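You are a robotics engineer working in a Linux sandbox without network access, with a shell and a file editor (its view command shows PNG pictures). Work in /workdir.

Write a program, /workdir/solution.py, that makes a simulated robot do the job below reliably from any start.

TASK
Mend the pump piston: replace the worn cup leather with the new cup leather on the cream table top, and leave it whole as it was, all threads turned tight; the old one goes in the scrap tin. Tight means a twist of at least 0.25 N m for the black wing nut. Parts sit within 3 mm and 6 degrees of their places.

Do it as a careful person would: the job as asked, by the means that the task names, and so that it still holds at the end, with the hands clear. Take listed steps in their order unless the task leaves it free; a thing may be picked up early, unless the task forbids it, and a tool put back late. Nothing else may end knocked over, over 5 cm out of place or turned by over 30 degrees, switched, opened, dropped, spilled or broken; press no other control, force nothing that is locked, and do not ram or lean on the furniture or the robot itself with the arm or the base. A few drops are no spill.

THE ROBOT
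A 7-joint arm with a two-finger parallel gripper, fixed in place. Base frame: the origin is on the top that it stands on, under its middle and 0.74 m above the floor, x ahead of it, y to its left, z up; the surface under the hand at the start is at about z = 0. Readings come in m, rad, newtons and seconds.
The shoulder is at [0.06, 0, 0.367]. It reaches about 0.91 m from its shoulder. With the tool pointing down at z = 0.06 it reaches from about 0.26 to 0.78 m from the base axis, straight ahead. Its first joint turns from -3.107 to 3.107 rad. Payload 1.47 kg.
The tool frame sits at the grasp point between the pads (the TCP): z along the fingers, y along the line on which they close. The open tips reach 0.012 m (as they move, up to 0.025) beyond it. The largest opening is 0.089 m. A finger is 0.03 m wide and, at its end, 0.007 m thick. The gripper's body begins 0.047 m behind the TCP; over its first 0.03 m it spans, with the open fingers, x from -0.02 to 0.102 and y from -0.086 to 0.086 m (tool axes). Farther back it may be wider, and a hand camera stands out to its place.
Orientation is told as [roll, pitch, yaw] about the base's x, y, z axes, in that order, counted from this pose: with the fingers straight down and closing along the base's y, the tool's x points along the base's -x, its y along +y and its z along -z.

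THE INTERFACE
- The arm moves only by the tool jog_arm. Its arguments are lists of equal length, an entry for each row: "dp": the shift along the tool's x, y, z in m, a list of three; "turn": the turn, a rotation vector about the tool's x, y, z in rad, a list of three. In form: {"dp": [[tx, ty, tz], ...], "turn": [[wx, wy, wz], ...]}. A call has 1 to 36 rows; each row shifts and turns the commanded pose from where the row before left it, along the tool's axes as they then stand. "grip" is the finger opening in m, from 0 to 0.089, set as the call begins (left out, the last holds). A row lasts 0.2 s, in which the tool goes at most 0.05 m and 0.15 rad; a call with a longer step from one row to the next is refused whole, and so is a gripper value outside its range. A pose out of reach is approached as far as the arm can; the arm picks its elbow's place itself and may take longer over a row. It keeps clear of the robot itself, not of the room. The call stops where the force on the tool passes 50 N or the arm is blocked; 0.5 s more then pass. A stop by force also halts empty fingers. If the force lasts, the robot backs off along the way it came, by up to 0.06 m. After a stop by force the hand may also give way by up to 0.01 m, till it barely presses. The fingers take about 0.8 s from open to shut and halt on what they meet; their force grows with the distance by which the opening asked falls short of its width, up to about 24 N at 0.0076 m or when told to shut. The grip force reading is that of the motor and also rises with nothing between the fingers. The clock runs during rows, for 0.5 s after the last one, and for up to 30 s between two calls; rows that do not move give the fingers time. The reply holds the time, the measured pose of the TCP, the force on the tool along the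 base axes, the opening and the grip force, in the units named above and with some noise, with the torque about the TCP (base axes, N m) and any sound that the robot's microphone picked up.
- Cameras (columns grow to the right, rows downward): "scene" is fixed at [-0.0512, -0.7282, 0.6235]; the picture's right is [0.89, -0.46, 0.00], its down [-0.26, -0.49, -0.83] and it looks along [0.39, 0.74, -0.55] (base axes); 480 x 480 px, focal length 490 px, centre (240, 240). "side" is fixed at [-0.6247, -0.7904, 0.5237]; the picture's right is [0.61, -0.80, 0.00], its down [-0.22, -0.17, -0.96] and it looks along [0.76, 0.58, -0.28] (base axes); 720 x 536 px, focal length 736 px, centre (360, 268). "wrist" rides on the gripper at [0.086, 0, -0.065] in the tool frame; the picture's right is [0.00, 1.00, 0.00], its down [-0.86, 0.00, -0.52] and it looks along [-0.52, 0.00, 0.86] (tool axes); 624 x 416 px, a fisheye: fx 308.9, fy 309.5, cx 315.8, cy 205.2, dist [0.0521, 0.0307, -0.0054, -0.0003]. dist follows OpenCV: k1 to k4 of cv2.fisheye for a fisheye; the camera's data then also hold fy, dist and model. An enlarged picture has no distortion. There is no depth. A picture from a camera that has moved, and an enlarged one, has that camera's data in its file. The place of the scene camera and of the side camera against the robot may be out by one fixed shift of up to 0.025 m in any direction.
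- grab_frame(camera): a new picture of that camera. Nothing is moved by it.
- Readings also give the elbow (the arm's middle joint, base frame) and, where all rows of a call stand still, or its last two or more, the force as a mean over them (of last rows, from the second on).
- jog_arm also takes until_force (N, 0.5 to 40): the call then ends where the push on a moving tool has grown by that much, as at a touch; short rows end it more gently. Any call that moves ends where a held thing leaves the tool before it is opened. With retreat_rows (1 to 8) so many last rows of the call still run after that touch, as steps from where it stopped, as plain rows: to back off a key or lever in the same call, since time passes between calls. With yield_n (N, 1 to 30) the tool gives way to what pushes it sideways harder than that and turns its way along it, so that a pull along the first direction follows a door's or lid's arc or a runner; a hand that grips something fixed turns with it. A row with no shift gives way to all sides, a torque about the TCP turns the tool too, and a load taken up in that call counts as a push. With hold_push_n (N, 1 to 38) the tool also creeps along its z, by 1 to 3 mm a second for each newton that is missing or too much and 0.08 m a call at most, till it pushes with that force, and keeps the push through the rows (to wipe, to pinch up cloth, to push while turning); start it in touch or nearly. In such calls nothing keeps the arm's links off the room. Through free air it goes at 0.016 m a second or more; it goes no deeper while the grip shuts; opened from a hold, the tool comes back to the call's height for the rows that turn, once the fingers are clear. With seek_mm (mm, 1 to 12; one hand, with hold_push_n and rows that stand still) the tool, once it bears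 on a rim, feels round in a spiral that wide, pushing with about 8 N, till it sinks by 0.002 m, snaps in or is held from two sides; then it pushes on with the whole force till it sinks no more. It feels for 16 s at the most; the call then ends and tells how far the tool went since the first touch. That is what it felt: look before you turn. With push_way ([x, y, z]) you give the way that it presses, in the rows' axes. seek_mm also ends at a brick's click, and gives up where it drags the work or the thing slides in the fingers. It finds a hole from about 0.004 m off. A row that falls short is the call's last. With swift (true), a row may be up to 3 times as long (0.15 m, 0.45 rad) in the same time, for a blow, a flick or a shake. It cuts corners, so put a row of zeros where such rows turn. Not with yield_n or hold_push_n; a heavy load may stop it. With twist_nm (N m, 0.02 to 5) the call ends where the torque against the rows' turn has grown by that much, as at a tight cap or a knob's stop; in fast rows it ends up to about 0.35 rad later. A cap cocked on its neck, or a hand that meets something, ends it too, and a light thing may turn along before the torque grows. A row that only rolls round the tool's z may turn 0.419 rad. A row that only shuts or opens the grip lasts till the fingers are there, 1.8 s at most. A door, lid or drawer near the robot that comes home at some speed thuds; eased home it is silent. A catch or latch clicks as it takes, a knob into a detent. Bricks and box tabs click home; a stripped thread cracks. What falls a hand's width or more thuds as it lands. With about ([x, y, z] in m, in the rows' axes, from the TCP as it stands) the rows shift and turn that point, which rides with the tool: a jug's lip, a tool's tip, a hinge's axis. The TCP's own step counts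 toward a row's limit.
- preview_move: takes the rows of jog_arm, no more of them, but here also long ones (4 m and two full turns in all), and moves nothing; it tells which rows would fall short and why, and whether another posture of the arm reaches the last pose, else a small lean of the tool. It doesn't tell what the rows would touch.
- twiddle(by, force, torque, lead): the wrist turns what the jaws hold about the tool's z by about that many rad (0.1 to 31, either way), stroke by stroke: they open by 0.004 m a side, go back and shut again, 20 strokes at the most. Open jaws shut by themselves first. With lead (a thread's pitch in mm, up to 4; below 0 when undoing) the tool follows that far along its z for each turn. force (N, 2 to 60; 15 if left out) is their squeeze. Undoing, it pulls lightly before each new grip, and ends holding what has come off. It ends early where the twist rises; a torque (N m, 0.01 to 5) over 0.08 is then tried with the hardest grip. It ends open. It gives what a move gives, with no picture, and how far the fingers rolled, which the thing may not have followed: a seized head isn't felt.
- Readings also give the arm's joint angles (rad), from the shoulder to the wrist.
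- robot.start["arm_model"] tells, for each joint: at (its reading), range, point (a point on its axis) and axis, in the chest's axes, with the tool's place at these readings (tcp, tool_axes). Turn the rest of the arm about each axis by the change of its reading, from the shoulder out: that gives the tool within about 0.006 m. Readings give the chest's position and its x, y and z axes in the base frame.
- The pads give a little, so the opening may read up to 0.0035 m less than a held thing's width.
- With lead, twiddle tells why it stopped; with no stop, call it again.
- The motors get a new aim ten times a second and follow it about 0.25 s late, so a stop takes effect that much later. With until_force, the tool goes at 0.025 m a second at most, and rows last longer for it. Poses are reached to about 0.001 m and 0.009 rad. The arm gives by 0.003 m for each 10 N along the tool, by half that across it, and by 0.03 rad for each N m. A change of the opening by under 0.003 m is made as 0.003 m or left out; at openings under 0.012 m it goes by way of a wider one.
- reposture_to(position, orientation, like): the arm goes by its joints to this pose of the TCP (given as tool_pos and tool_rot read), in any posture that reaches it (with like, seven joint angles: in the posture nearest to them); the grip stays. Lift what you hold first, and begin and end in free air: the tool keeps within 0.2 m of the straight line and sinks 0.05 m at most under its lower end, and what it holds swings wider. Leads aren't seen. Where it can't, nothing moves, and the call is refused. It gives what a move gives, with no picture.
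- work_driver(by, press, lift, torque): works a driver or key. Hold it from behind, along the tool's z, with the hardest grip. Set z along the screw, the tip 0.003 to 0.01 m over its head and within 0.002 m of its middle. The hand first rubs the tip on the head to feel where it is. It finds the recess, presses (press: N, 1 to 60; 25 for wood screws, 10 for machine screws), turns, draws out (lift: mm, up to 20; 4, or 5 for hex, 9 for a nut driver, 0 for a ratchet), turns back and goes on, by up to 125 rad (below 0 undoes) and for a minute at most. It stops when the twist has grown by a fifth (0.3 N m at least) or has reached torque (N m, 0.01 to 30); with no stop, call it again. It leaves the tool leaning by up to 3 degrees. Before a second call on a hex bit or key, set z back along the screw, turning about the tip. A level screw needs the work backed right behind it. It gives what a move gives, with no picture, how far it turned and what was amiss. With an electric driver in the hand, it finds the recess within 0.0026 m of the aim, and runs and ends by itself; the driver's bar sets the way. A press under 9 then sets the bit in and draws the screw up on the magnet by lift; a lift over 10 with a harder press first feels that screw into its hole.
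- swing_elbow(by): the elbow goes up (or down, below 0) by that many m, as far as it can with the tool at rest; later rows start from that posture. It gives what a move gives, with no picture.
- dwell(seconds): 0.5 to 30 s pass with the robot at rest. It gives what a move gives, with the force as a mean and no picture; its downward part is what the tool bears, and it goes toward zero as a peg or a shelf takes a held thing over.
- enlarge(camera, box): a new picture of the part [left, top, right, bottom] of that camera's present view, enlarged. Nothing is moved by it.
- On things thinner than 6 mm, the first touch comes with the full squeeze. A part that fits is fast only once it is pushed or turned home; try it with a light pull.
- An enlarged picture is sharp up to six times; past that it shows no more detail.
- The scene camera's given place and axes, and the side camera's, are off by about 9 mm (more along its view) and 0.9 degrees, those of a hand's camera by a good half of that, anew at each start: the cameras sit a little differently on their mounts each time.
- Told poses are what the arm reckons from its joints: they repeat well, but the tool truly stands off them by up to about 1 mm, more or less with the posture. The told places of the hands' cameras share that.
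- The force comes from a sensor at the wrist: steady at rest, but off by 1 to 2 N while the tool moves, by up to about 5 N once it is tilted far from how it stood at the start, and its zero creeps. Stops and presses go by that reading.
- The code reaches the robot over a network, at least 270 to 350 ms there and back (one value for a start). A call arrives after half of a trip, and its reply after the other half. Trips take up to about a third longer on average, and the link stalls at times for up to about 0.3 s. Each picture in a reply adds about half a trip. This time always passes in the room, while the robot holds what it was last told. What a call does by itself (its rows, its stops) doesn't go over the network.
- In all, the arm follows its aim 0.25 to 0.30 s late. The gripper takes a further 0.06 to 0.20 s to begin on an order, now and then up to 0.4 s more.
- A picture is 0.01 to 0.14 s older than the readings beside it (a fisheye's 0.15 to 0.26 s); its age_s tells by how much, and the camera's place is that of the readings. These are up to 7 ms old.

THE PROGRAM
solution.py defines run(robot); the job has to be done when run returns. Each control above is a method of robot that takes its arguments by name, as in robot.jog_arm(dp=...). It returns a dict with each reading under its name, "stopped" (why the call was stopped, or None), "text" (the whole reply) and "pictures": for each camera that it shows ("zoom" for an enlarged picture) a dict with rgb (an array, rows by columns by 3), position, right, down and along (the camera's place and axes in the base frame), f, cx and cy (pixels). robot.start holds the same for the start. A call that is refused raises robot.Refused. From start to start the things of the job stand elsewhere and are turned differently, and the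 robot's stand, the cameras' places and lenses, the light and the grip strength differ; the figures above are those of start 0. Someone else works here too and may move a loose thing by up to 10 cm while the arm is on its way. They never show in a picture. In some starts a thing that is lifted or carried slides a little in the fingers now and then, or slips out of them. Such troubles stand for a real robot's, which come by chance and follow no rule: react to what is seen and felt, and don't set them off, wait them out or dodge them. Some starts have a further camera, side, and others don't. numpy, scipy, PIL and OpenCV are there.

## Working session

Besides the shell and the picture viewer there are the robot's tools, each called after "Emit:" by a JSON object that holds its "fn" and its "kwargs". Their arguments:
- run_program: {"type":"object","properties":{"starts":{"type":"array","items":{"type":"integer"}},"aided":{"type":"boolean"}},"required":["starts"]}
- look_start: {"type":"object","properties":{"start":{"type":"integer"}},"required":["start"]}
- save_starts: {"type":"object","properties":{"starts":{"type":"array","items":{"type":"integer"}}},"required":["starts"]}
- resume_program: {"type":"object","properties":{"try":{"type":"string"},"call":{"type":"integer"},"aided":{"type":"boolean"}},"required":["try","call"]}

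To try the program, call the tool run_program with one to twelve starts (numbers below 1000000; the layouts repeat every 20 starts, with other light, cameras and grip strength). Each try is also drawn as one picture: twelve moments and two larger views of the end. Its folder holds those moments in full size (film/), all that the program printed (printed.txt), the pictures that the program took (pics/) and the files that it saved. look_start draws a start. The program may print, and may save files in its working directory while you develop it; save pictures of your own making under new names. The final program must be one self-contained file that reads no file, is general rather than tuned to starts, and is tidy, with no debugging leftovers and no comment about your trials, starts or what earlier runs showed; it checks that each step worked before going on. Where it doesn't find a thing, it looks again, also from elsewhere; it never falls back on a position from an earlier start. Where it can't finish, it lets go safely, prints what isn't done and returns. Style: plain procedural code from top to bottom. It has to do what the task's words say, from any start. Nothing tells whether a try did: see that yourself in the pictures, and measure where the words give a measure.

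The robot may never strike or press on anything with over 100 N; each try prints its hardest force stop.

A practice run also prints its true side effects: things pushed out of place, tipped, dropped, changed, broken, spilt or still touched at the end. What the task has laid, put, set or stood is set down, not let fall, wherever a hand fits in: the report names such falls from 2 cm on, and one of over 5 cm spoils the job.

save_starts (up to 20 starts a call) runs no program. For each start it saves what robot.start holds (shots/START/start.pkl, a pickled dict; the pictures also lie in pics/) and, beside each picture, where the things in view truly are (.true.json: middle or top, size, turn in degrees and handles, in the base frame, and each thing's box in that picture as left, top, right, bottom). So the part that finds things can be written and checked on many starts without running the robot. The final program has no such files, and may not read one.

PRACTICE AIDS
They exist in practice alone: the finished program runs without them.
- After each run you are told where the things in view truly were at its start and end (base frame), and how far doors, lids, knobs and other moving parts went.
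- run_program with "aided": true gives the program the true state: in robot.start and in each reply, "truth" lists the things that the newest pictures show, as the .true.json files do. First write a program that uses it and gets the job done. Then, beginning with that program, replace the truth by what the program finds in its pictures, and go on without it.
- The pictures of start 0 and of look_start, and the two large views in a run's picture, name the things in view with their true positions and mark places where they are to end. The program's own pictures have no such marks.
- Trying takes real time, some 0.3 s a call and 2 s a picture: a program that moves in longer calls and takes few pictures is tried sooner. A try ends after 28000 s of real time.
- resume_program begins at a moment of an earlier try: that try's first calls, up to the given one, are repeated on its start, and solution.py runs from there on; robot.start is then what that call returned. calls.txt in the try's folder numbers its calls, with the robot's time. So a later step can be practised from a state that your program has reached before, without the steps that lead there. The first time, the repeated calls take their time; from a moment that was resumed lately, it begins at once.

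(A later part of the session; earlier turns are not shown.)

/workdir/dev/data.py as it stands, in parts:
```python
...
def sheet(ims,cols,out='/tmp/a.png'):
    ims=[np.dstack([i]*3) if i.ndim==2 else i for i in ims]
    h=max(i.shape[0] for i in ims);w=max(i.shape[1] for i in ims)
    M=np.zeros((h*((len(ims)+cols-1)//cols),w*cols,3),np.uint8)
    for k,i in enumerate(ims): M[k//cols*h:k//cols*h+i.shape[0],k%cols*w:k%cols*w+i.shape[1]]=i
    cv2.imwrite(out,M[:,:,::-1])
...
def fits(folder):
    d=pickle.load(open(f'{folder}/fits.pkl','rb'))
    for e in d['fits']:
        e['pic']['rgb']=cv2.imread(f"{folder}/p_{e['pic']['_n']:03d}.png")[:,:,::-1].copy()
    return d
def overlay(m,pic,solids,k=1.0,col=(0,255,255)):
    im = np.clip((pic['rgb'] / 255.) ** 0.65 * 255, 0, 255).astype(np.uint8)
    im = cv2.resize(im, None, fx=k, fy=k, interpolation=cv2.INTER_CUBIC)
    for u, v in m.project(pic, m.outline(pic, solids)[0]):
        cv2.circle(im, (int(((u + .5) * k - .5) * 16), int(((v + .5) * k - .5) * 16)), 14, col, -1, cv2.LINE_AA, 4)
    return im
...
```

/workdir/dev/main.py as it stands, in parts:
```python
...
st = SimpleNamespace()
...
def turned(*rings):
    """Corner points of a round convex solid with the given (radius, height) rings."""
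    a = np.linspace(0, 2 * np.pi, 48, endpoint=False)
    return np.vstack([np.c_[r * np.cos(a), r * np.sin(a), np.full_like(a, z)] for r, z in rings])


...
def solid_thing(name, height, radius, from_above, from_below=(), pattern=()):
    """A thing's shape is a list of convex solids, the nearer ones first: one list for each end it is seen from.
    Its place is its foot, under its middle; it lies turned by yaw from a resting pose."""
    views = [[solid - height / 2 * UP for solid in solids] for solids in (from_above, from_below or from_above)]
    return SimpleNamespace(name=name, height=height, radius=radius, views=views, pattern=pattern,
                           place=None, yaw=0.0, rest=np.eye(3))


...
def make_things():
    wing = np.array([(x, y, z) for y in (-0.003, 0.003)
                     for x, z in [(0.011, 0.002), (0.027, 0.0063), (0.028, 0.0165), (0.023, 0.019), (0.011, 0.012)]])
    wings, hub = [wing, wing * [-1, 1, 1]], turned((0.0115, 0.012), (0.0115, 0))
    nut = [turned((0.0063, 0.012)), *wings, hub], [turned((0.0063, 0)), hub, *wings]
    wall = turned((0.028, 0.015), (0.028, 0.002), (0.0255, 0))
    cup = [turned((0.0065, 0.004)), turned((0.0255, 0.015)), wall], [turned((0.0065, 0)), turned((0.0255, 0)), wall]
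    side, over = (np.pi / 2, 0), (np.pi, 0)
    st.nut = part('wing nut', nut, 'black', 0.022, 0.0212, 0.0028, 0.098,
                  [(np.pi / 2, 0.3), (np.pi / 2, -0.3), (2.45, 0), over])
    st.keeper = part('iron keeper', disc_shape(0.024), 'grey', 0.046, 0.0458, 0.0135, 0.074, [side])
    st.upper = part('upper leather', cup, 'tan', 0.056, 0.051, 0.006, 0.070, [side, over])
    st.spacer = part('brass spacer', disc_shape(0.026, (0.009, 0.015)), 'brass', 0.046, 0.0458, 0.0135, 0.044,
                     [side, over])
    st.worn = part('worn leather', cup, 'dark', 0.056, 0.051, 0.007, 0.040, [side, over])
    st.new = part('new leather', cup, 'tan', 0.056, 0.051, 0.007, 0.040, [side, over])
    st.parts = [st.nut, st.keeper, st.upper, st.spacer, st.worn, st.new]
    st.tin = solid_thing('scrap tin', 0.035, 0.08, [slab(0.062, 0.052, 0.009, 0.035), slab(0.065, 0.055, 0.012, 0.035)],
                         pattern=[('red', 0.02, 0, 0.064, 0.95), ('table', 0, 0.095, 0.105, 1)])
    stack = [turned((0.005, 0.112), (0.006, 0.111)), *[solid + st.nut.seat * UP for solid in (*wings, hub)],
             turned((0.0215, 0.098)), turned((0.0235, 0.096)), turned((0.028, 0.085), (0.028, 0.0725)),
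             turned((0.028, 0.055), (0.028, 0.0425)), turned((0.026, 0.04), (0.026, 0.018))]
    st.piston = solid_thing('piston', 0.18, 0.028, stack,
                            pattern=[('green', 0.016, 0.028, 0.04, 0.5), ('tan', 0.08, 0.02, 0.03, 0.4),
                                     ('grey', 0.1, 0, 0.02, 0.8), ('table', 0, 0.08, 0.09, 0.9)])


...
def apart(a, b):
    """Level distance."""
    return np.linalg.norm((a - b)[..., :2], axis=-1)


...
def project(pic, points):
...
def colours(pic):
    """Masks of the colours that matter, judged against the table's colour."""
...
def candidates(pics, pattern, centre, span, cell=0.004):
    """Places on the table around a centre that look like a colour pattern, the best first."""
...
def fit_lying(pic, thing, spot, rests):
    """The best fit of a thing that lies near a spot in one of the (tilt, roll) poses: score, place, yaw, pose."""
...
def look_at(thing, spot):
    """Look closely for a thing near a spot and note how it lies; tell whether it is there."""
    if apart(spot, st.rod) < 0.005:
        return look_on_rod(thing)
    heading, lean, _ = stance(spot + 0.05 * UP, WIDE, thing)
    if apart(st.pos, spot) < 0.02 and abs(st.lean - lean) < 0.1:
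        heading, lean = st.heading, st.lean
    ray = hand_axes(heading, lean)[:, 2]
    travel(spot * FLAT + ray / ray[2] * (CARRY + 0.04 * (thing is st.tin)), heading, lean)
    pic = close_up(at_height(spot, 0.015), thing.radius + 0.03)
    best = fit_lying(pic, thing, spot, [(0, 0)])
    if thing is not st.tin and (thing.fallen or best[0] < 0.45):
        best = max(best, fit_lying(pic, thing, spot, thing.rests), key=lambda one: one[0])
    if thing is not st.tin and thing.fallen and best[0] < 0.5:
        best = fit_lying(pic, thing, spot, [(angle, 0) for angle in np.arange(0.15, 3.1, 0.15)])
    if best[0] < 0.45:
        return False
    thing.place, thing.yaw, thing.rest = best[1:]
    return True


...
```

```bash
cd /workdir && sed -n 760,1060p dev/main.py; cat dev/logger.py
```

```text
    def wish(heading, lean):
        shunned = sum(0.6 * (abs(wrap(heading - other, np.pi)) < 0.4) for other in shun)
        forward = (tilt(item) > 3.1) | (np.sin(item.yaw - heading) > 0)
        turn = np.where(forward, LEAN_RANGE[1] - lean, lean - LEAN_RANGE[0])
        return shunned + abs(lean) + 4 * np.maximum(tilt(item) - 0.3 - turn, 0)

    return stance(grip_pose(item, 0, 0), opening, item, headings, wish)[:2]


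def pick_up(item, shun):
    opening = span(item)[0] + 0.016
    heading, lean = (azimuth(st.rod) - np.pi / 2, 0.0) if on_rod(item) else grip_stance(item, opening, shun)
    shun.append(heading)
    goal = grip_pose(item, heading, lean)
    if not travel(at_height(goal, CARRY), heading, lean, grip=opening):
        return False
    move(at_height(goal, min(goal[2] + 0.035, CARRY)), heading, lean)
    feel_to(goal, heading, lean)
    if np.linalg.norm(st.pos - goal) > 0.003:
        return False
    settle(goal, heading, lean)
    set_grip(0.0)
    return take_hold(item)


def check_grip():
    """See how the part now sits in the fingers; tell whether it was made out."""
    item, across = st.hand, st.axes[:, 1]
    pinch = np.eye(3) - np.outer(across, across) * max(1 - st.opening / item.width, 0)
    middle = st.pos + st.axes @ st.grip_middle
    middle, pitch, score = fit(close_up(middle, 0.052), item, pinch @ st.axes @ st.grip_axes, middle,
                               st.axes.T * [[0.014], [0.001], [0.012]], across, np.arange(-0.6, 0.61, 0.1))
    if score < 0.3:
        return False
    st.grip_middle, st.grip_axes = (middle - st.pos) @ st.axes, rotation([0, pitch, 0]) @ st.grip_axes
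    return True


def level_lean():
    """The lean at which the held part is upright; one that is upside down is turned by leaning forward."""
    return wrap(np.arctan2(st.grip_axes[0, 2], -st.grip_axes[2, 2]) - 1) + 1


def foot_offset(axes):
    """From the TCP to the held part's foot, with the hand along these axes."""
    return axes @ st.grip_middle - half_height(st.hand, axes @ st.grip_axes) * UP


def foot_height():
    return st.pos[2] + foot_offset(st.axes)[2]


def set_down(spot):
    """Carry the held part to a spot and lower it till it touches; tell whether it was set down there."""
    item = st.hand
    heading, lean, _ = landing(spot)
    goal = spot - foot_offset(hand_axes(heading, lean))
    goal[2] = max(goal[2], spot[2] + tips_depth(st.opening, lean))
    travel(at_height(goal, CARRY), heading, lean)
    if holding():
        move(goal + 0.045 * UP, heading, lean)
    touched = holding() and feel_to(goal - 0.012 * UP, heading, lean)
    if not holding():
        return False
    if not touched or st.pos[2] > goal[2] + 0.011:
        st.bad_spots.append(spot)
        rise()
        return False
    item.place = spot
    let_go(item)
    return True


def park():
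    """Stand the held part on a free spot of the table."""
    for _ in range(4):
        if set_down(free_spot()):
            return True
        if not holding():
            return False
    raise Unfinished(f'there was no free spot for the {st.hand.name}')


def put_in_tin():
    """Set the held part down in the tin, if the tin is still where it was."""
    return look_at(st.tin, st.tin.place) and holding() and set_down(at_height(st.tin.place, TIN_FLOOR))


def slide_onto_rod(seat, heading):
    """Thread the held part on the rod, down to a seat; tell whether it got there."""
    item = st.hand
    travel(at_height(st.rod, CARRY), heading)
    if not holding() or not check_grip():
        return False
    lean, usual = level_lean(), tips_beyond(item.held) + item.tips - item.height / 2
    if abs(lean) > 0.2 or abs(st.grip_middle[0]) > 0.008 or abs(st.grip_middle[2] - usual) > 0.005:
        return False
    over = st.rod + (ROD_TOP + 0.005) * UP - foot_offset(hand_axes(heading, lean))
    move(over, heading, lean)
    settle(over, heading, lean)
    note_idle()
    for _ in range(3):
        feel_to(st.pos + (seat - 0.004 - foot_height()) * UP)
        if not holding() or foot_height() < seat + (0.0015 if item is st.nut else 0.0025):
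            break
        jog([REST] * 3, hold_push_n=7, seek_mm=4, push_way=(-st.axes[2]).tolist())
    if not holding():
        return False
    item.place = at_height(st.rod, foot_height())
    return item.place[2] < seat + (0.0027 if item is st.nut else 0.008)


# ---------------------------------------------------------------- the wing nut

def stroke(angle, count):
    """Rows that turn the nut (anticlockwise from above is positive) and follow its thread."""
    return [[0, 0, -HALF_PITCH * angle / np.pi / count, 0, 0, -angle / count]] * count


def note_idle():
    """Take the present force and torque as those of no load."""
    st.idle_force, st.idle_twist = st.reply.get('mean force', st.reply['force'])[2], st.reply['ft_torque'][2]


def nut_lifts():
    """Pull lightly on the held nut; tell whether it comes up, or else ease off again."""
    low = st.pos[2]
    for _ in range(5):
        jog([[0, 0, -0.003, 0, 0, 0]] + [REST] * 3)
        if st.reply.get('mean force', st.reply['force'])[2] < st.idle_force - 3:
            jog([[0, 0, 0.002, 0, 0, 0]])
            return False
        if st.pos[2] > low + 0.004:
            break
    return True


def reach_for_nut(heading):
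    """Open the fingers, roll round the nut to a heading and centre on it."""
    angle = heading - st.heading
    goal = grip_pose(st.nut, heading, 0.0)
    jog([REST] + [[0, 0, 0, 0, 0, -angle / 9]] * 9, grip=WIDE)
    move(goal, heading, 0.0)
    settle(goal, heading, 0.0)
    note_idle()


def unscrew():
    """Turn the nut off the rod in half turns; tell whether it ended up in the fingers."""
    nut, side = st.nut, azimuth(st.rod)
    end = side + np.pi / 2
    heading = side - 0.6 + wrap(nut.yaw + HUB_FLAT - side + 0.6, np.pi)
    travel(at_height(st.rod, CARRY), heading, grip=WIDE)
    if feel_to(grip_pose(nut, heading, 0.0), heading, 0.0):
        return False
    for _ in range(24):
        reach_for_nut(heading)
        ran = jog([REST] + stroke(end - heading, 10), grip=0.0)
        nut.place, nut.yaw = nut.place + HALF_PITCH * (end - heading) / np.pi * UP, end - HUB_FLAT
        if not ran or not take_hold(nut):
            return False
        if nut_lifts():
            return True
        st.hand, heading = None, end - np.pi
    raise Unfinished('the wing nut did not come off')


def start_thread(first, last):
    """Press the held nut on the rod and turn it from one heading to another; tell whether its thread has taken."""
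    for _ in range(3):
        if not slide_onto_rod(THREAD_START, first):
            return False
        down, angle = -st.axes[2], st.heading - last
        jog([[0, 0, 0, *(down * angle / 26)]] * 26, hold_push_n=5, push_way=down.tolist(),
            about=((at_height(st.rod, st.pos[2]) - st.pos) @ st.axes).tolist())
        if not nut_lifts():
            return True
    return False


def screw_on():
    """Put the held nut on the rod and turn it down tight; tell whether it is."""
    nut, side = st.nut, azimuth(st.rod)
    first, last = side + np.pi / 2, side - np.pi / 2
    wings = st.axes @ st.grip_axes[:, 0]
    offset = wrap(np.arctan2(wings[1], wings[0]) - st.heading, np.pi) - HUB_FLAT
    if not start_thread(first - offset, last - offset):
        return False
    st.hand, nut.place = None, at_height(st.rod, THREAD_START)
    set_grip(WIDE)
    move(grip_pose(nut, st.heading, 0.0), lean=0.0)
    for _ in range(20):
        nut.place = nut.place - HALF_PITCH * UP
        reach_for_nut(first)
        ran = jog([REST] + stroke(-np.pi, 9 if nut.place[2] > nut.seat + 0.003 else 18), grip=0.0, twist_nm=0.3)
        if abs(st.opening - nut.held) > 0.004:
            return False
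        if not ran:
            return tighten()
    raise Unfinished('the wing nut did not run down its thread')


def tighten():
    """Turn on in small steps until the twist stays over the mark."""
    firm = 0
    for _ in range(30):
        jog([[0, 0, 0, 0, 0, 0.015 if firm else 0.04]])
        firm = firm + 1 if st.reply['ft_torque'][2] - st.idle_twist > TIGHT else 0
        if firm == 2:
            let_go(st.nut)
            return True
    return False


def fit_on_rod():
    item = st.hand
    if item is st.nut:
        return screw_on()
    if not slide_onto_rod(item.seat, azimuth(st.rod) - np.pi / 2):
        return False
    let_go(item)
    return True


# ---------------------------------------------------------------- the job

def seated(item):
    return on_rod(item) and abs(item.place[2] - item.seat) < 0.003


def parked(item):
    return not on_rod(item) and tilt(item) < 0.1


def in_tin(item):
    return over_tin(item.place)


def bring(item, put, arrived):
    """Take a part from wherever it is and put it somewhere, until a look shows that it has arrived."""
    shun, done = [], False
    for _ in range(14):
        if put is put_in_tin:
            locate(st.tin)
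        locate(item)
        if done and arrived(item):
            return
        taken = unscrew() if item is st.nut and on_rod(item) else pick_up(item, shun)
        if taken:
            shun.clear()
            rise()
        done = holding() and not item.fallen and put()
        if holding():
            rise()
            park()
        elif st.pos[2] < CARRY - 0.005:
            let_go(item)
    raise Unfinished(f'the {item.name} could not be put in its place')


def stop_safely():
    """Stand down whatever is held and take the hand away."""
    try:
        if holding():
            rise()
            park()
    except (Unfinished, st.robot.Refused):
        feel_to(at_height(st.pos, 0.02))
    set_grip(WIDE)
    rise(HIGH)


def run(robot):
    st.robot, st.hand, st.mount, st.bad_spots = robot, None, np.zeros(6), []
    note(robot.start)
    eye, axes = camera(robot.start['pictures']['wrist'], st.mount)
    st.camera_shift, st.camera_axes = (eye - st.pos) @ st.axes, st.axes.T @ axes
    make_things()
    steps = [(item, park, parked, 'taken off') for item in (st.nut, st.keeper, st.upper, st.spacer)]
    steps += [(st.worn, put_in_tin, in_tin, 'put in the scrap tin')]
    steps += [(item, fit_on_rod, seated, 'fitted') for item in (st.new, st.spacer, st.upper, st.keeper)]
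    steps += [(st.nut, fit_on_rod, seated, 'screwed on tight')]
    try:
        take_working_posture()
        find_everything()
        while steps:
            bring(*steps[0][:3])
            steps.pop(0)
        rise(HIGH)
        print('The piston is mended.')
    except (Unfinished, robot.Refused) as reason:
        stop_safely()
        print(f'Stopped: {reason}. Not done:', '; '.join(f'{step[0].name} {step[3]}' for step in steps))


# ================= development logging =================
import pickle as _pk, traceback as _tb, time as _tm
_L = []
_N = [0]
def _log(*a):
    with open('log.txt', 'a') as f: f.write(' '.join(str(x) for x in a) + '\n')
def _r(x, k=4):
    if isinstance(x, SimpleNamespace): return x.name
    if isinstance(x, (float, np.floating)): return round(float(x), k)
    if isinstance(x, np.ndarray): return np.round(x, k).tolist() if x.size < 10 else '...'
    if isinstance(x, (list, tuple)): return [_r(v, k) for v in x] if len(x) < 8 else '...'
    if isinstance(x, dict): return 'pic'
    if callable(x): return getattr(x, '__name__', 'f')
    return x
class _Robot:
    def __init__(s, r): s._r = r; s.start = r.start; s.Refused = r.Refused
    def __getattr__(s, n):
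        def call(**kw):
            _N[0] += 1
            r = getattr(s._r, n)(**kw)
            if r.get('pictures'):
                for p in r['pictures'].values(): p['_n'] = _N[0]; p['_truth'] = r.get('truth'); p['_hand'] = st.hand.name if st.hand else None
            else:
                snd = [l[:200] for l in r['text'].split('\n') if 'sound' in l or 'heard' in l or ('short' in l and not r['stopped'])]
                _log('      #%d' % _N[0], r.get('time'), len(kw.get('dp', [])), {k: _r(v, 3) for k, v in kw.items() if k not in ('dp', 'turn', 'push_way', 'like', 'position', 'orientation')} or '', r['tool_pos'], r['tool_rot'], 'F', r.get('mean force', r['force']), 'M', r['ft_torque'][2], 'w', r['gripper_width'], 'q', np.round(r['joint angles'], 1).tolist(), ('STOP ' + r['stopped'][:110]) if r['stopped'] else '', *snd)
            return r
        return call
_D = [0]
def _trace(name):
    f = globals()[name]
    def g(*a, **k):
        _log('  ' * _D[0] + '>' + name, _r(list(a)))
        _D[0] += 1
        try: out = f(*a, **k)
        finally: _D[0] -= 1
        _log('  ' * _D[0] + '<' + name, _r(out), ('foot %s lean %.3f' % (_r(st.grip_middle), level_lean())) if name in ('check_grip', 'take_hold') and st.hand else '')
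        return out
    g.__name__ = name
    globals()[name] = g
for _n in _TRACED:
    if _n in globals(): _trace(_n)
_fit = fit
def _keep(pic): return {k: v for k, v in pic.items() if k not in ('rgb', 'edges')}
def fit(pic, thing, axes, guess, spans, pivot=UP, angles=(0.0,)):
    t = _tm.process_time()
    out = _fit(pic, thing, axes, guess, spans, pivot, angles)
    tr = [x for x in pic.get('_truth') or [] if 'leaflet' not in x['name']]
    c = lambda x: np.array(x.get('centre', x.get('top')))
    near = sorted(tr, key=lambda x: np.linalg.norm(c(x) - out[0]))[:1]
    tl = np.arccos(np.clip(axes[2, 2], -1, 1))
    if out[2] > 0.35 or tl < 0.05: _log('  ' * _D[0] + 'FIT #%d' % pic['_n'], _r(out[0]), 'tilt %.2f ang %.3f score %.2f' % (tl, *out[1:]), *[(x['name'], c(x).tolist(), x.get('yaw'), x.get('tilt')) for x in near])
    _L.append(dict(pic=_keep(pic), name=thing.name, lying=axes, guess=guess, spans=spans, axis=pivot, angles=angles, out=out, mount=st.mount.copy(), pos=st.pos, axes=st.axes, opening=st.opening))
    if not pic.get('_saved'): cv2.imwrite('p_%03d.png' % pic['_n'], pic['rgb'][:, :, ::-1]); pic['_saved'] = 1
    return out
_picture = picture
def picture():
    pic = _picture()
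    _L.append(dict(pic={k: v for k, v in pic.items() if k != 'rgb'}, mount=st.mount.copy(), pos=st.pos, axes=st.axes))
    cv2.imwrite('p_%03d.png' % pic['_n'], pic['rgb'][:, :, ::-1])
    return pic
_run = run
def run(robot):
    try: _run(_Robot(robot))
    except Exception: print(_tb.format_exc()[-900:])
    _pk.dump(dict(fits=_L, table=getattr(st, 'table', None), rod=getattr(st, 'rod', None), mount=st.mount), open('fits.pkl', 'wb'))
    print('t', st.reply['time'])
```

```bash
cd /workdir && cat dev/data.py; cat /tmp/t11.py; cat dev/summ.py; cat dev/lg.sh; ls runs | tail -30
```

```text
import pickle,glob,numpy as np,cv2
def load(folder,tag=''):
    return [pickle.load(open(f,'rb')) for f in sorted(glob.glob(f'{folder}/snap_*{tag}.pkl'))]
def things(snaps):
    T={}
    for s in snaps:
        for t in s['truth'] or []:
            c=t.get('centre',t.get('top'))
            if c is None: continue
            n=t['name']
            if n=='cup leather' and c[2]<0.02: n='new'
            T.setdefault(n,dict(t,c=np.array(c)))
    return T
def fit(im,S=234):
    h,w=im.shape[:2]; k=S/max(h,w); o=np.zeros((S,S,3),np.uint8); im=cv2.resize(im,None,fx=k,fy=k,interpolation=cv2.INTER_AREA); o[:im.shape[0],:im.shape[1]]=im; return o
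def sheet(ims,cols,out='/tmp/a.png'):
    ims=[np.dstack([i]*3) if i.ndim==2 else i for i in ims]
    h=max(i.shape[0] for i in ims);w=max(i.shape[1] for i in ims)
    M=np.zeros((h*((len(ims)+cols-1)//cols),w*cols,3),np.uint8)
    for k,i in enumerate(ims): M[k//cols*h:k//cols*h+i.shape[0],k%cols*w:k%cols*w+i.shape[1]]=i
    cv2.imwrite(out,M[:,:,::-1])
R11=sorted(glob.glob('/workdir/runs/011_start*'))
def fits(folder):
    d=pickle.load(open(f'{folder}/fits.pkl','rb'))
    for e in d['fits']:
        e['pic']['rgb']=cv2.imread(f"{folder}/p_{e['pic']['_n']:03d}.png")[:,:,::-1].copy()
    return d
def overlay(m,pic,solids,k=1.0,col=(0,255,255)):
    im = np.clip((pic['rgb'] / 255.) ** 0.65 * 255, 0, 255).astype(np.uint8)
    im = cv2.resize(im, None, fx=k, fy=k, interpolation=cv2.INTER_CUBIC)
    for u, v in m.project(pic, m.outline(pic, solids)[0]):
        cv2.circle(im, (int(((u + .5) * k - .5) * 16), int(((v + .5) * k - .5) * 16)), 14, col, -1, cv2.LINE_AA, 4)
    return im
def show(m,e,k=1.0):
    m.st.mount=e['mount']
    if 'out' not in e: im=np.clip((e['pic']['rgb'] / 255.) ** 0.65 * 255, 0, 255).astype(np.uint8)
    else:
        R=m.rotation(e['out'][1]*e['axis'])
        if 'shape' not in e:
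            if not hasattr(m.st,'parts'): m.make_things()
            R=R@e['lying']; t=[t for t in m.st.parts+[m.st.tin,m.st.piston] if t.name==e['name']][0]
            e=dict(e,shape=t.views[int((e['pic']['position']-e['out'][0])@R[:,2]<0)])
        im=overlay(m,e['pic'],[s@R.T+e['out'][0] for s in e['shape']],k)
    cv2.putText(im,'#%d %.2f'%(e['pic']['_n'],e['out'][2] if 'out' in e else 0),(6,24),0,0.8,(255,255,0),2)
    return im

def best(folder):
    """the best fit (or plain picture) for each picture number"""
    B={}
    for e in fits(folder)['fits']:
        n=e['pic']['_n']
        if n not in B or 'out' in e and e['out'][2]>B[n]['out'][2]: B[n]=e
    return B
import sys,glob,time; sys.path.insert(0,'/workdir/dev')
from data import *; import main as m
np.set_printoptions(suppress=True,precision=2,linewidth=200)
m.make_things(); st=m.st; st.tin.place=None
# spacer upright vs flipped, on all table pictures
D=[]
for r in sorted(glob.glob('runs/013_*')):
    for e in fits(r)['fits']:
        if 'out' in e and len(e['angles'])==1 and len(e['shape'])==3 and abs(e['shape'][0][0,2]-.026)<1e-4 and e['out'][2]>.5 and e['out'][0][2]<.01:
            st.mount=e['mount']; D.append([m.fit_lying(e['pic'],st.spacer,e['out'][0],[a])[0] for a in ((0,0),(np.pi,0))])
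D=np.array(D); print(len(D),D.mean(0),np.sort(D[:,0]-D[:,1]))
ims=[]
for r,n,item in (('013_start109',210,st.spacer),('013_start110',137,st.upper),('013_start104',128,st.keeper),('013_start112',295,st.nut)):
    e=[e for e in fits('runs/'+r)['fits'] if e['pic']['_n']==n][0]; st.mount=e['mount']; t=time.time()
    print(item.name,[(a,round(m.fit_lying(e['pic'],item,e['guess'],[a])[0],2)) for a in [(0,0)]+item.rests],time.time()-t)
    t=time.time(); print('   leaning',np.array([m.fit_lying(e['pic'],item,e['guess'],[(a,0)])[0] for a in np.arange(.15,3.1,.15)]),time.time()-t)
"""One line per try: the troubles and retries seen in its log."""
import sys,re,glob,numpy as np
for f in sorted(sum([glob.glob(f'/workdir/runs/{a}*/log.txt') for a in sys.argv[1:]],[])):
    ev=[];item='';n='';hold=None;seeks=0
    for l in open(f):
        s=l.strip()
        if s.startswith('#'):
            n=s.split()[0]
            if 'left the tool' in s: ev.append(f'{n} DROP {item}')
            if 'passed its limit' in s or 'blocked' in s: ev.append(f'{n} FORCE')
            if 'out of reach' in s and not (ev and 'short' in ev[-1]): ev.append(f'{n} short')
            if 'heard' in s: ev.append(n+' '+s[s.index('heard'):][:30])
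            if 'seek_mm' in s: seeks+=1
        if s.startswith('>bring'): item=s.split("'")[1].split()[0]+('v' if 'fit_on' in s else '^')
        m=re.search(r'foot \[(.*)\] lean (\S+)',s)
        if m:
            v=np.r_[eval(m[1]),float(m[2])]
            if 'take_hold' in s: hold=v
            elif hold is not None:
                d=v-hold
                if abs(d[:3]).max()>0.0025 or abs(d[3])>0.06: ev.append(f'{n} slid {item} x{d[0]*1e3:.0f} z{d[2]*1e3:.0f} a{d[3]:.2f}')
                hold=v
        m=re.match(r'<(\w+) False',s)
        if m and m[1] not in ('nut_lifts','take_hold','screw_on'): ev.append(f'{n} !{m[1]} {item}')
        if s.startswith('>stand_up') or s.startswith('>turn_over'): ev.append(f'{n} TURN {item}')
    print(f.split('/')[3],'seeks',seeks,'|','; '.join(ev[:14]),'...' if len(ev)>14 else '')
#!/bin/bash
# compact view of a log
sed -E "s/ q \[[^]]*\]//; s/stopped in row/row/; s/; the commanded pose.*//; s/the force on the tool changed by as much as was asked/touch/; s/, / /g; s/^ +/ /" "$@"
010_start32
010_start34
010_start37
011_start41
011_start43
011_start44
011_start45
011_start46
011_start48
011_start49
011_start50
011_start52
011_start54
011_start57
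011_start59
012_start60
012_start74
012_start77
013_start101
013_start102
013_start103
013_start104
013_start105
013_start106
013_start107
013_start108
013_start109
013_start110
013_start111
013_start112
```

```bash
cd /workdir && cat > /tmp/t12.py <<'E'
import sys,glob,time; sys.path.insert(0,'/workdir/dev')
from data import *; import main as m
np.set_printoptions(suppress=True,precision=4,linewidth=200)
m.make_things(); st=m.st; st.tin.place=None
e=[e for e in fits('runs/013_start110')['fits'] if e['pic']['_n']==137][0]; st.mount=e['mount']
pic=e['pic']
s,place,yaw,rest=m.fit_lying(pic,st.upper,e['guess'],[(np.pi,0)])
print(s,place)
R=rest
solids=[x@R.T+place+0.0075*m.UP for x in st.upper.views[1]]
a=overlay(m,pic,solids,1.5)
b=cv2.resize(np.clip((pic['rgb']/255.)**.65*255,0,255).astype(np.uint8),None,fx=1.5,fy=1.5,interpolation=cv2.INTER_CUBIC)
print(a.shape)
sheet([a,b],2)
E
python3 /tmp/t12.py
```

```text
0.6031510233879089 [ 0.1825 -0.4696  0.    ]
(936, 936, 3)
```

View /tmp/a.png

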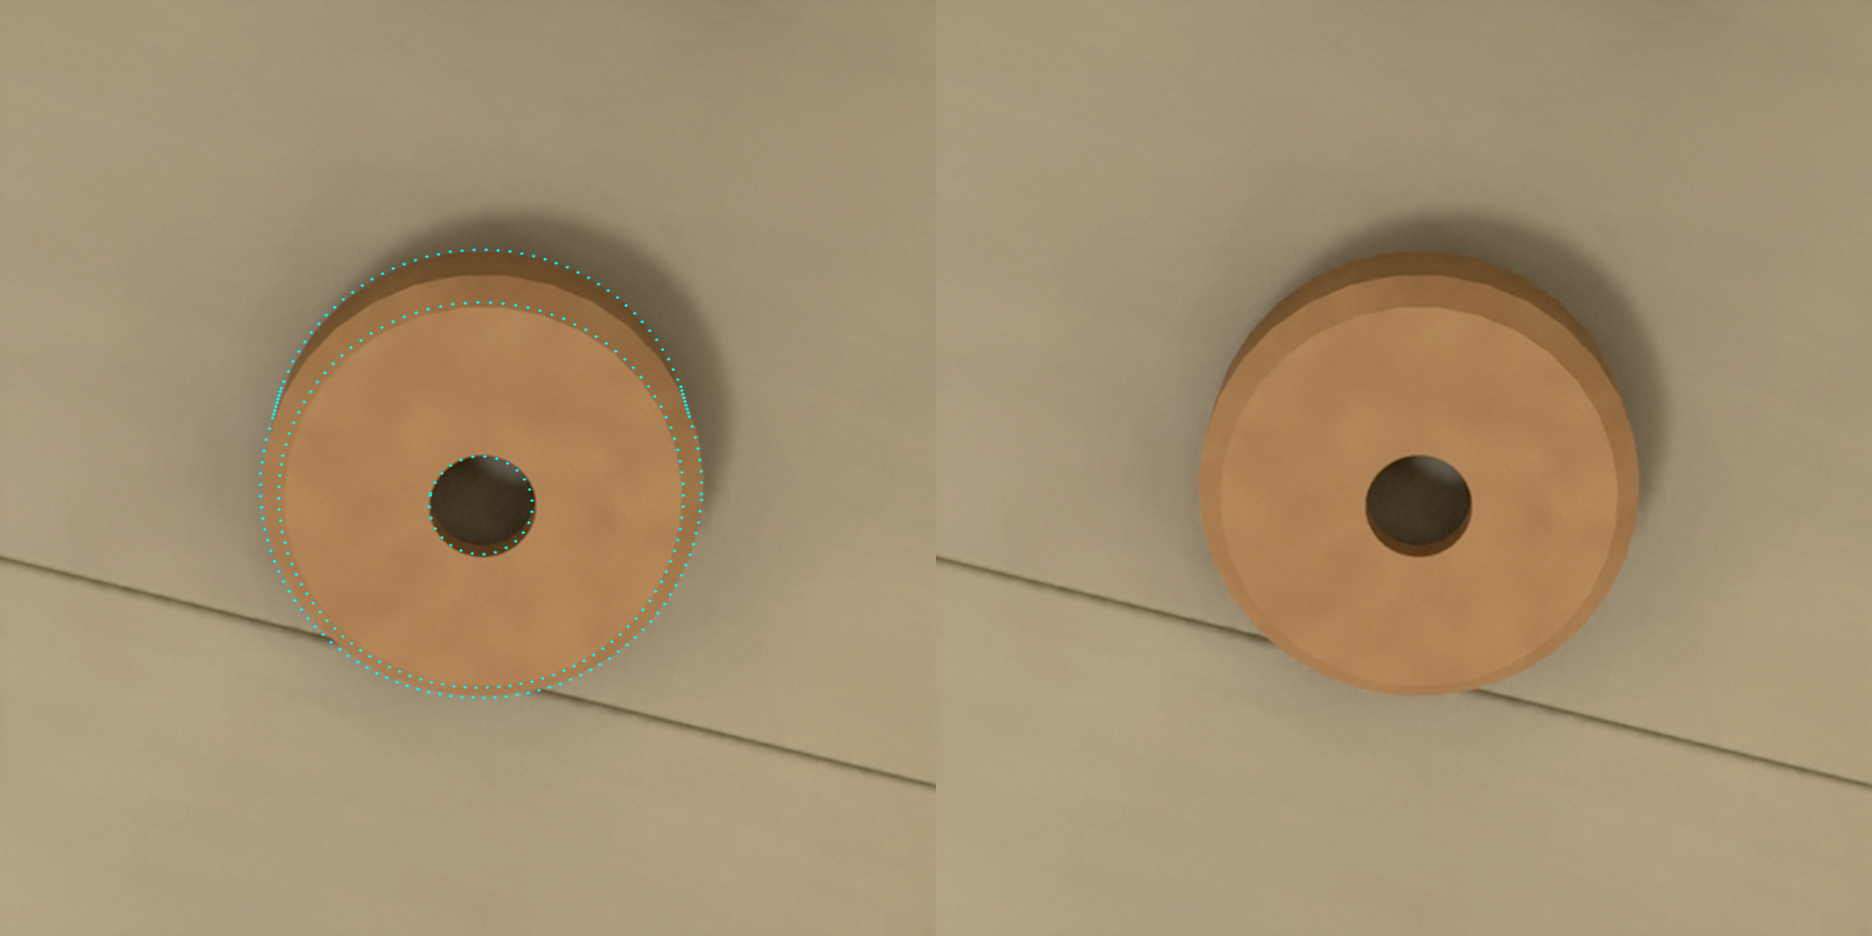

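```bash
cd /workdir && cat > /tmp/t13.py <<'E'
import sys,glob,time; sys.path.insert(0,'/workdir/dev')
from data import *; import main as m
np.set_printoptions(suppress=True,precision=4,linewidth=200)
m.make_things(); st=m.st; st.tin.place=None
e=[e for e in fits('runs/013_start110')['fits'] if e['pic']['_n']==137][0]; st.mount=e['mount']
pic=e['pic']; T=m.turned
for rf in (0.0245,0.025,0.0253):
  for ch in (0.002,0.003,0.004):
    for rb in (0.0065,0.0068):
        wall=T((0.028,0.015),(0.028,ch),(rf,0))
        th=m.solid_thing('c',0.015,0.028,[wall],[T((rb,0)),T((rf,0)),wall])
        print(rf,ch,rb,m.fit_lying(pic,th,e['guess'],[(np.pi,0)])[:2])
E
python3 /tmp/t13.py
```

```text
0.0245 0.002 0.0065 (np.float64(0.6365004777908325), array([ 0.1824, -0.47  ,  0.    ]))
0.0245 0.002 0.0068 (np.float64(0.6403473615646362), array([ 0.1823, -0.47  ,  0.    ]))
0.0245 0.003 0.0065 (np.float64(0.6279441714286804), array([ 0.1823, -0.4699,  0.    ]))
0.0245 0.003 0.0068 (np.float64(0.6321578025817871), array([ 0.1823, -0.4699,  0.    ]))
0.0245 0.004 0.0065 (np.float64(0.5843367576599121), array([ 0.182 , -0.4694,  0.    ]))
0.0245 0.004 0.0068 (np.float64(0.5940343737602234), array([ 0.182 , -0.4693,  0.    ]))
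0.025 0.002 0.0065 (np.float64(0.7793000340461731), array([ 0.1823, -0.4697,  0.    ]))
0.025 0.002 0.0068 (np.float64(0.7819597125053406), array([ 0.1823, -0.4697,  0.    ]))
0.025 0.003 0.0065 (np.float64(0.8075209856033325), array([ 0.1823, -0.4696,  0.    ]))
0.025 0.003 0.0068 (np.float64(0.8103166818618774), array([ 0.1822, -0.4696,  0.    ]))
0.025 0.004 0.0065 (np.float64(0.7820465564727783), array([ 0.1822, -0.4695,  0.    ]))
0.025 0.004 0.0068 (np.float64(0.786169171333313), array([ 0.1822, -0.4695,  0.    ]))
0.0253 0.002 0.0065 (np.float64(0.7007952928543091), array([ 0.1823, -0.4696,  0.    ]))
0.0253 0.002 0.0068 (np.float64(0.704407274723053), array([ 0.1823, -0.4696,  0.    ]))
0.0253 0.003 0.0065 (np.float64(0.7326462268829346), array([ 0.1823, -0.4695,  0.    ]))
0.0253 0.003 0.0068 (np.float64(0.736305832862854), array([ 0.1823, -0.4695,  0.    ]))
0.0253 0.004 0.0065 (np.float64(0.711706280708313), array([ 0.1822, -0.4694,  0.    ]))
0.0253 0.004 0.0068 (np.float64(0.7176088690757751), array([ 0.1822, -0.4694,  0.    ]))
```

```bash
cd /workdir && python3 - <<'E'
s=open('dev/main.py').read()
s=s.replace("""    wall = turned((0.028, 0.015), (0.028, 0.002), (0.0255, 0))
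    cup = [turned((0.0065, 0.004)), turned((0.0255, 0.015)), wall], [turned((0.0065, 0)), turned((0.0255, 0)), wall]""",
"""    wall = turned((0.028, 0.015), (0.028, 0.003), (0.025, 0))
    cup = [turned((0.0066, 0.004)), turned((0.0255, 0.015)), wall], [turned((0.0066, 0)), turned((0.025, 0)), wall]""")
s=s.replace("""    if thing is not st.tin and thing.fallen and best[0] < 0.5:
        best = fit_lying(pic, thing, spot, [(angle, 0) for angle in np.arange(0.15, 3.1, 0.15)])
""","""    if thing is not st.tin and thing.fallen and best[0] < 0.55:
        leaning = fit_lying(pic, thing, spot, [(angle, 0) for angle in np.arange(0.15, 3.1, 0.15)])
        best = leaning if leaning[0] > 0.55 else best
""")
open('dev/main.py','w').write(s)
E
cat > /tmp/t14.py <<'E'
import sys,glob,time; sys.path.insert(0,'/workdir/dev')
from data import *; import main as m
np.set_printoptions(suppress=True,precision=3,linewidth=200)
m.make_things(); st=m.st; st.tin.place=None
for r in sorted(glob.glob('runs/012_*')+glob.glob('runs/013_*')):
    d=fits(r); st.table=d['table']
    W=[e for e in d['fits'] if 'out' not in e and e['pic']['_n']>30]
    for e in W[:6]:
        st.mount=e['mount']; tr=e['pic'].get('_truth') or []
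        for name,item in (('wing nut',st.nut),('keeper',st.keeper),('spacer',st.spacer),('cup leather',st.upper),('worn',st.worn)):
            for t in tr:
                c=np.array(t.get('centre',t.get('top')))
                if name in t['name'] and c[2]<0.03 and (name!='cup leather' or 'worn' not in t['name']):
                    px=m.project(e['pic'],c[None])[0]
                    C=m.candidates([e['pic']],item.pattern,c,0.25)
                    k=[i for i,x in enumerate(C) if m.apart(x,c)<0.016]
                    if not k or k[0]>1: print(r[5:],e['pic']['_n'],name,px.round(),k,len(C),[round(m.apart(x,c),3) for x in C])
                    elif name=='wing nut': print('  ok',r[5:],e['pic']['_n'],k,len(C),round(m.apart(C[k[0]],c),3))
E
python3 /tmp/t14.py
```

```text
  ok 012_start60 227 [0] 8 0.006
012_start74 301 wing nut [386. 161.] [2] 8 [np.float64(0.239), np.float64(0.142), np.float64(0.008), np.float64(0.178), np.float64(0.265), np.float64(0.238), np.float64(0.202), np.float64(0.215)]
012_start74 301 worn [202. 372.] [] 8 [np.float64(0.239), np.float64(0.229), np.float64(0.176), np.float64(0.087), np.float64(0.147), np.float64(0.105), np.float64(0.16), np.float64(0.048)]
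012_start74 310 wing nut [ 56. 289.] [6] 8 [np.float64(0.264), np.float64(0.25), np.float64(0.255), np.float64(0.247), np.float64(0.207), np.float64(0.186), np.float64(0.003), np.float64(0.206)]
012_start74 310 worn [177. 468.] [] 4 [np.float64(0.188), np.float64(0.256), np.float64(0.257), np.float64(0.242)]
  ok 012_start74 312 [1] 5 0.006
012_start74 312 worn [164. 397.] [] 5 [np.float64(0.237), np.float64(0.186), np.float64(0.134), np.float64(0.082), np.float64(0.032)]
  ok 012_start74 314 [0] 1 0.003
012_start74 316 wing nut [545. 232.] [] 8 [np.float64(0.276), np.float64(0.185), np.float64(0.224), np.float64(0.256), np.float64(0.175), np.float64(0.256), np.float64(0.255), np.float64(0.194)]
012_start74 316 worn [313. 297.] [2] 8 [np.float64(0.251), np.float64(0.255), np.float64(0.008), np.float64(0.286), np.float64(0.212), np.float64(0.218), np.float64(0.275), np.float64(0.237)]
012_start74 318 wing nut [583. 381.] [] 8 [np.float64(0.105), np.float64(0.071), np.float64(0.26), np.float64(0.224), np.float64(0.19), np.float64(0.144), np.float64(0.293), np.float64(0.076)]
  ok 012_start77 219 [0] 8 0.006
012_start77 219 worn [189. 379.] [] 8 [np.float64(0.22), np.float64(0.173), np.float64(0.123), np.float64(0.08), np.float64(0.083), np.float64(0.164), np.float64(0.272), np.float64(0.206)]
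012_start77 279 wing nut [382. 193.] [4] 8 [np.float64(0.182), np.float64(0.091), np.float64(0.213), np.float64(0.126), np.float64(0.01), np.float64(0.286), np.float64(0.25), np.float64(0.237)]
012_start77 288 wing nut [187. 331.] [] 8 [np.float64(0.13), np.float64(0.188), np.float64(0.095), np.float64(0.239), np.float64(0.142), np.float64(0.054), np.float64(0.069), np.float64(0.046)]
012_start77 288 worn [209. 469.] [] 2 [np.float64(0.225), np.float64(0.281)]
012_start77 290 wing nut [286. 282.] [3] 8 [np.float64(0.156), np.float64(0.283), np.float64(0.279), np.float64(0.006), np.float64(0.268), np.float64(0.16), np.float64(0.219), np.float64(0.316)]
012_start77 290 worn [194. 409.] [] 4 [np.float64(0.272), np.float64(0.162), np.float64(0.092), np.float64(0.225)]
012_start77 292 wing nut [402. 297.] [4] 8 [np.float64(0.108), np.float64(0.106), np.float64(0.069), np.float64(0.218), np.float64(0.006), np.float64(0.07), np.float64(0.141), np.float64(0.108)]
012_start77 294 wing nut [473. 363.] [] 8 [np.float64(0.193), np.float64(0.128), np.float64(0.046), np.float64(0.227), np.float64(0.112), np.float64(0.096), np.float64(0.082), np.float64(0.144)]
  ok 013_start103 185 [1] 3 0.003
  ok 013_start104 126 [0] 8 0.006
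  ok 013_start107 179 [1] 7 0.006
  ok 013_start109 208 [1] 8 0.003
013_start109 208 worn [122.  -8.] [] 0 []
013_start109 215 wing nut [480. 331.] [5] 8 [np.float64(0.286), np.float64(0.116), np.float64(0.3), np.float64(0.262), np.float64(0.196), np.float64(0.003), np.float64(0.108), np.float64(0.077)]
013_start109 215 spacer [463. 406.] [] 1 [np.float64(0.192)]
013_start109 217 wing nut [382. 261.] [] 6 [np.float64(0.292), np.float64(0.351), np.float64(0.132), np.float64(0.154), np.float64(0.21), np.float64(0.247)]
013_start109 217 spacer [420. 338.] [] 1 [np.float64(0.019)]
  ok 013_start109 219 [1] 8 0.003
013_start109 221 wing nut [146. 334.] [] 8 [np.float64(0.311), np.float64(0.125), np.float64(0.17), np.float64(0.299), np.float64(0.087), np.float64(0.017), np.float64(0.21), np.float64(0.079)]
013_start109 221 worn [ 33. 276.] [] 3 [np.float64(0.017), np.float64(0.306), np.float64(0.354)]
013_start109 223 wing nut [133. 429.] [] 8 [np.float64(0.311), np.float64(0.175), np.float64(0.21), np.float64(0.179), np.float64(0.139), np.float64(0.25), np.float64(0.275), np.float64(0.141)]
013_start109 223 keeper [ 95. 438.] [] 7 [np.float64(0.275), np.float64(0.288), np.float64(0.267), np.float64(0.268), np.float64(0.209), np.float64(0.263), np.float64(0.088)]
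013_start109 223 spacer [168. 397.] [] 1 [np.float64(0.199)]
013_start109 223 worn [ 45. 435.] [] 0 []
  ok 013_start111 243 [0] 8 0.003
013_start112 274 wing nut [332. 167.] [2] 8 [np.float64(0.151), np.float64(0.177), np.float64(0.003), np.float64(0.257), np.float64(0.174), np.float64(0.189), np.float64(0.213), np.float64(0.225)]
013_start112 274 worn [257. -10.] [] 1 [np.float64(0.252)]
  ok 013_start112 283 [1] 8 0.01
013_start112 285 wing nut [326. 240.] [7] 8 [np.float64(0.266), np.float64(0.262), np.float64(0.224), np.float64(0.167), np.float64(0.244), np.float64(0.161), np.float64(0.251), np.float64(0.003)]
013_start112 287 wing nut [454. 286.] [6] 8 [np.float64(0.262), np.float64(0.026), np.float64(0.244), np.float64(0.214), np.float64(0.307), np.float64(0.243), np.float64(0.012), np.float64(0.057)]
013_start112 289 wing nut [504. 378.] [] 8 [np.float64(0.262), np.float64(0.12), np.float64(0.275), np.float64(0.038), np.float64(0.174), np.float64(0.049), np.float64(0.134), np.float64(0.25)]
013_start112 291 wing nut [481. 468.] [] 7 [np.float64(0.242), np.float64(0.255), np.float64(0.227), np.float64(0.231), np.float64(0.232), np.float64(0.282), np.float64(0.202)]
013_start112 291 worn [569. 437.] [] 3 [np.float64(0.13), np.float64(0.2), np.float64(0.253)]
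```

```bash
cd /workdir && cat > /tmp/t15.py <<'E'
import sys,glob,time; sys.path.insert(0,'/workdir/dev')
from data import *; import main as m
m.make_things(); st=m.st; st.tin.place=None
ims=[]
for r,n in (('013_start112',274),('012_start77',279),('013_start109',217),('012_start74',316)):
    d=fits('runs/'+r); st.table=d['table']
    e=[e for e in d['fits'] if e['pic']['_n']==n][0]; st.mount=e['mount']; pic=e['pic']
    c=[np.array(t.get('centre',t.get('top'))) for t in pic['_truth'] if 'wing nut' in t['name']][0]
    im=np.clip((pic['rgb']/255.)**.65*255,0,255).astype(np.uint8)
    M=m.colours(pic)
    mk=(np.dstack([M['black'],M['ground']*.5,M['grey']])*255).astype(np.uint8)
    for k,x in enumerate(m.candidates([pic],st.nut.pattern,c,0.25)):
        u,v=m.project(pic,x[None])[0]; cv2.putText(im,str(k),(int(u),int(v)),0,0.6,(255,0,0),2)
    ims+=[im,mk]
sheet(ims,2)
E
python3 /tmp/t15.py
```

```text
(no output)
```

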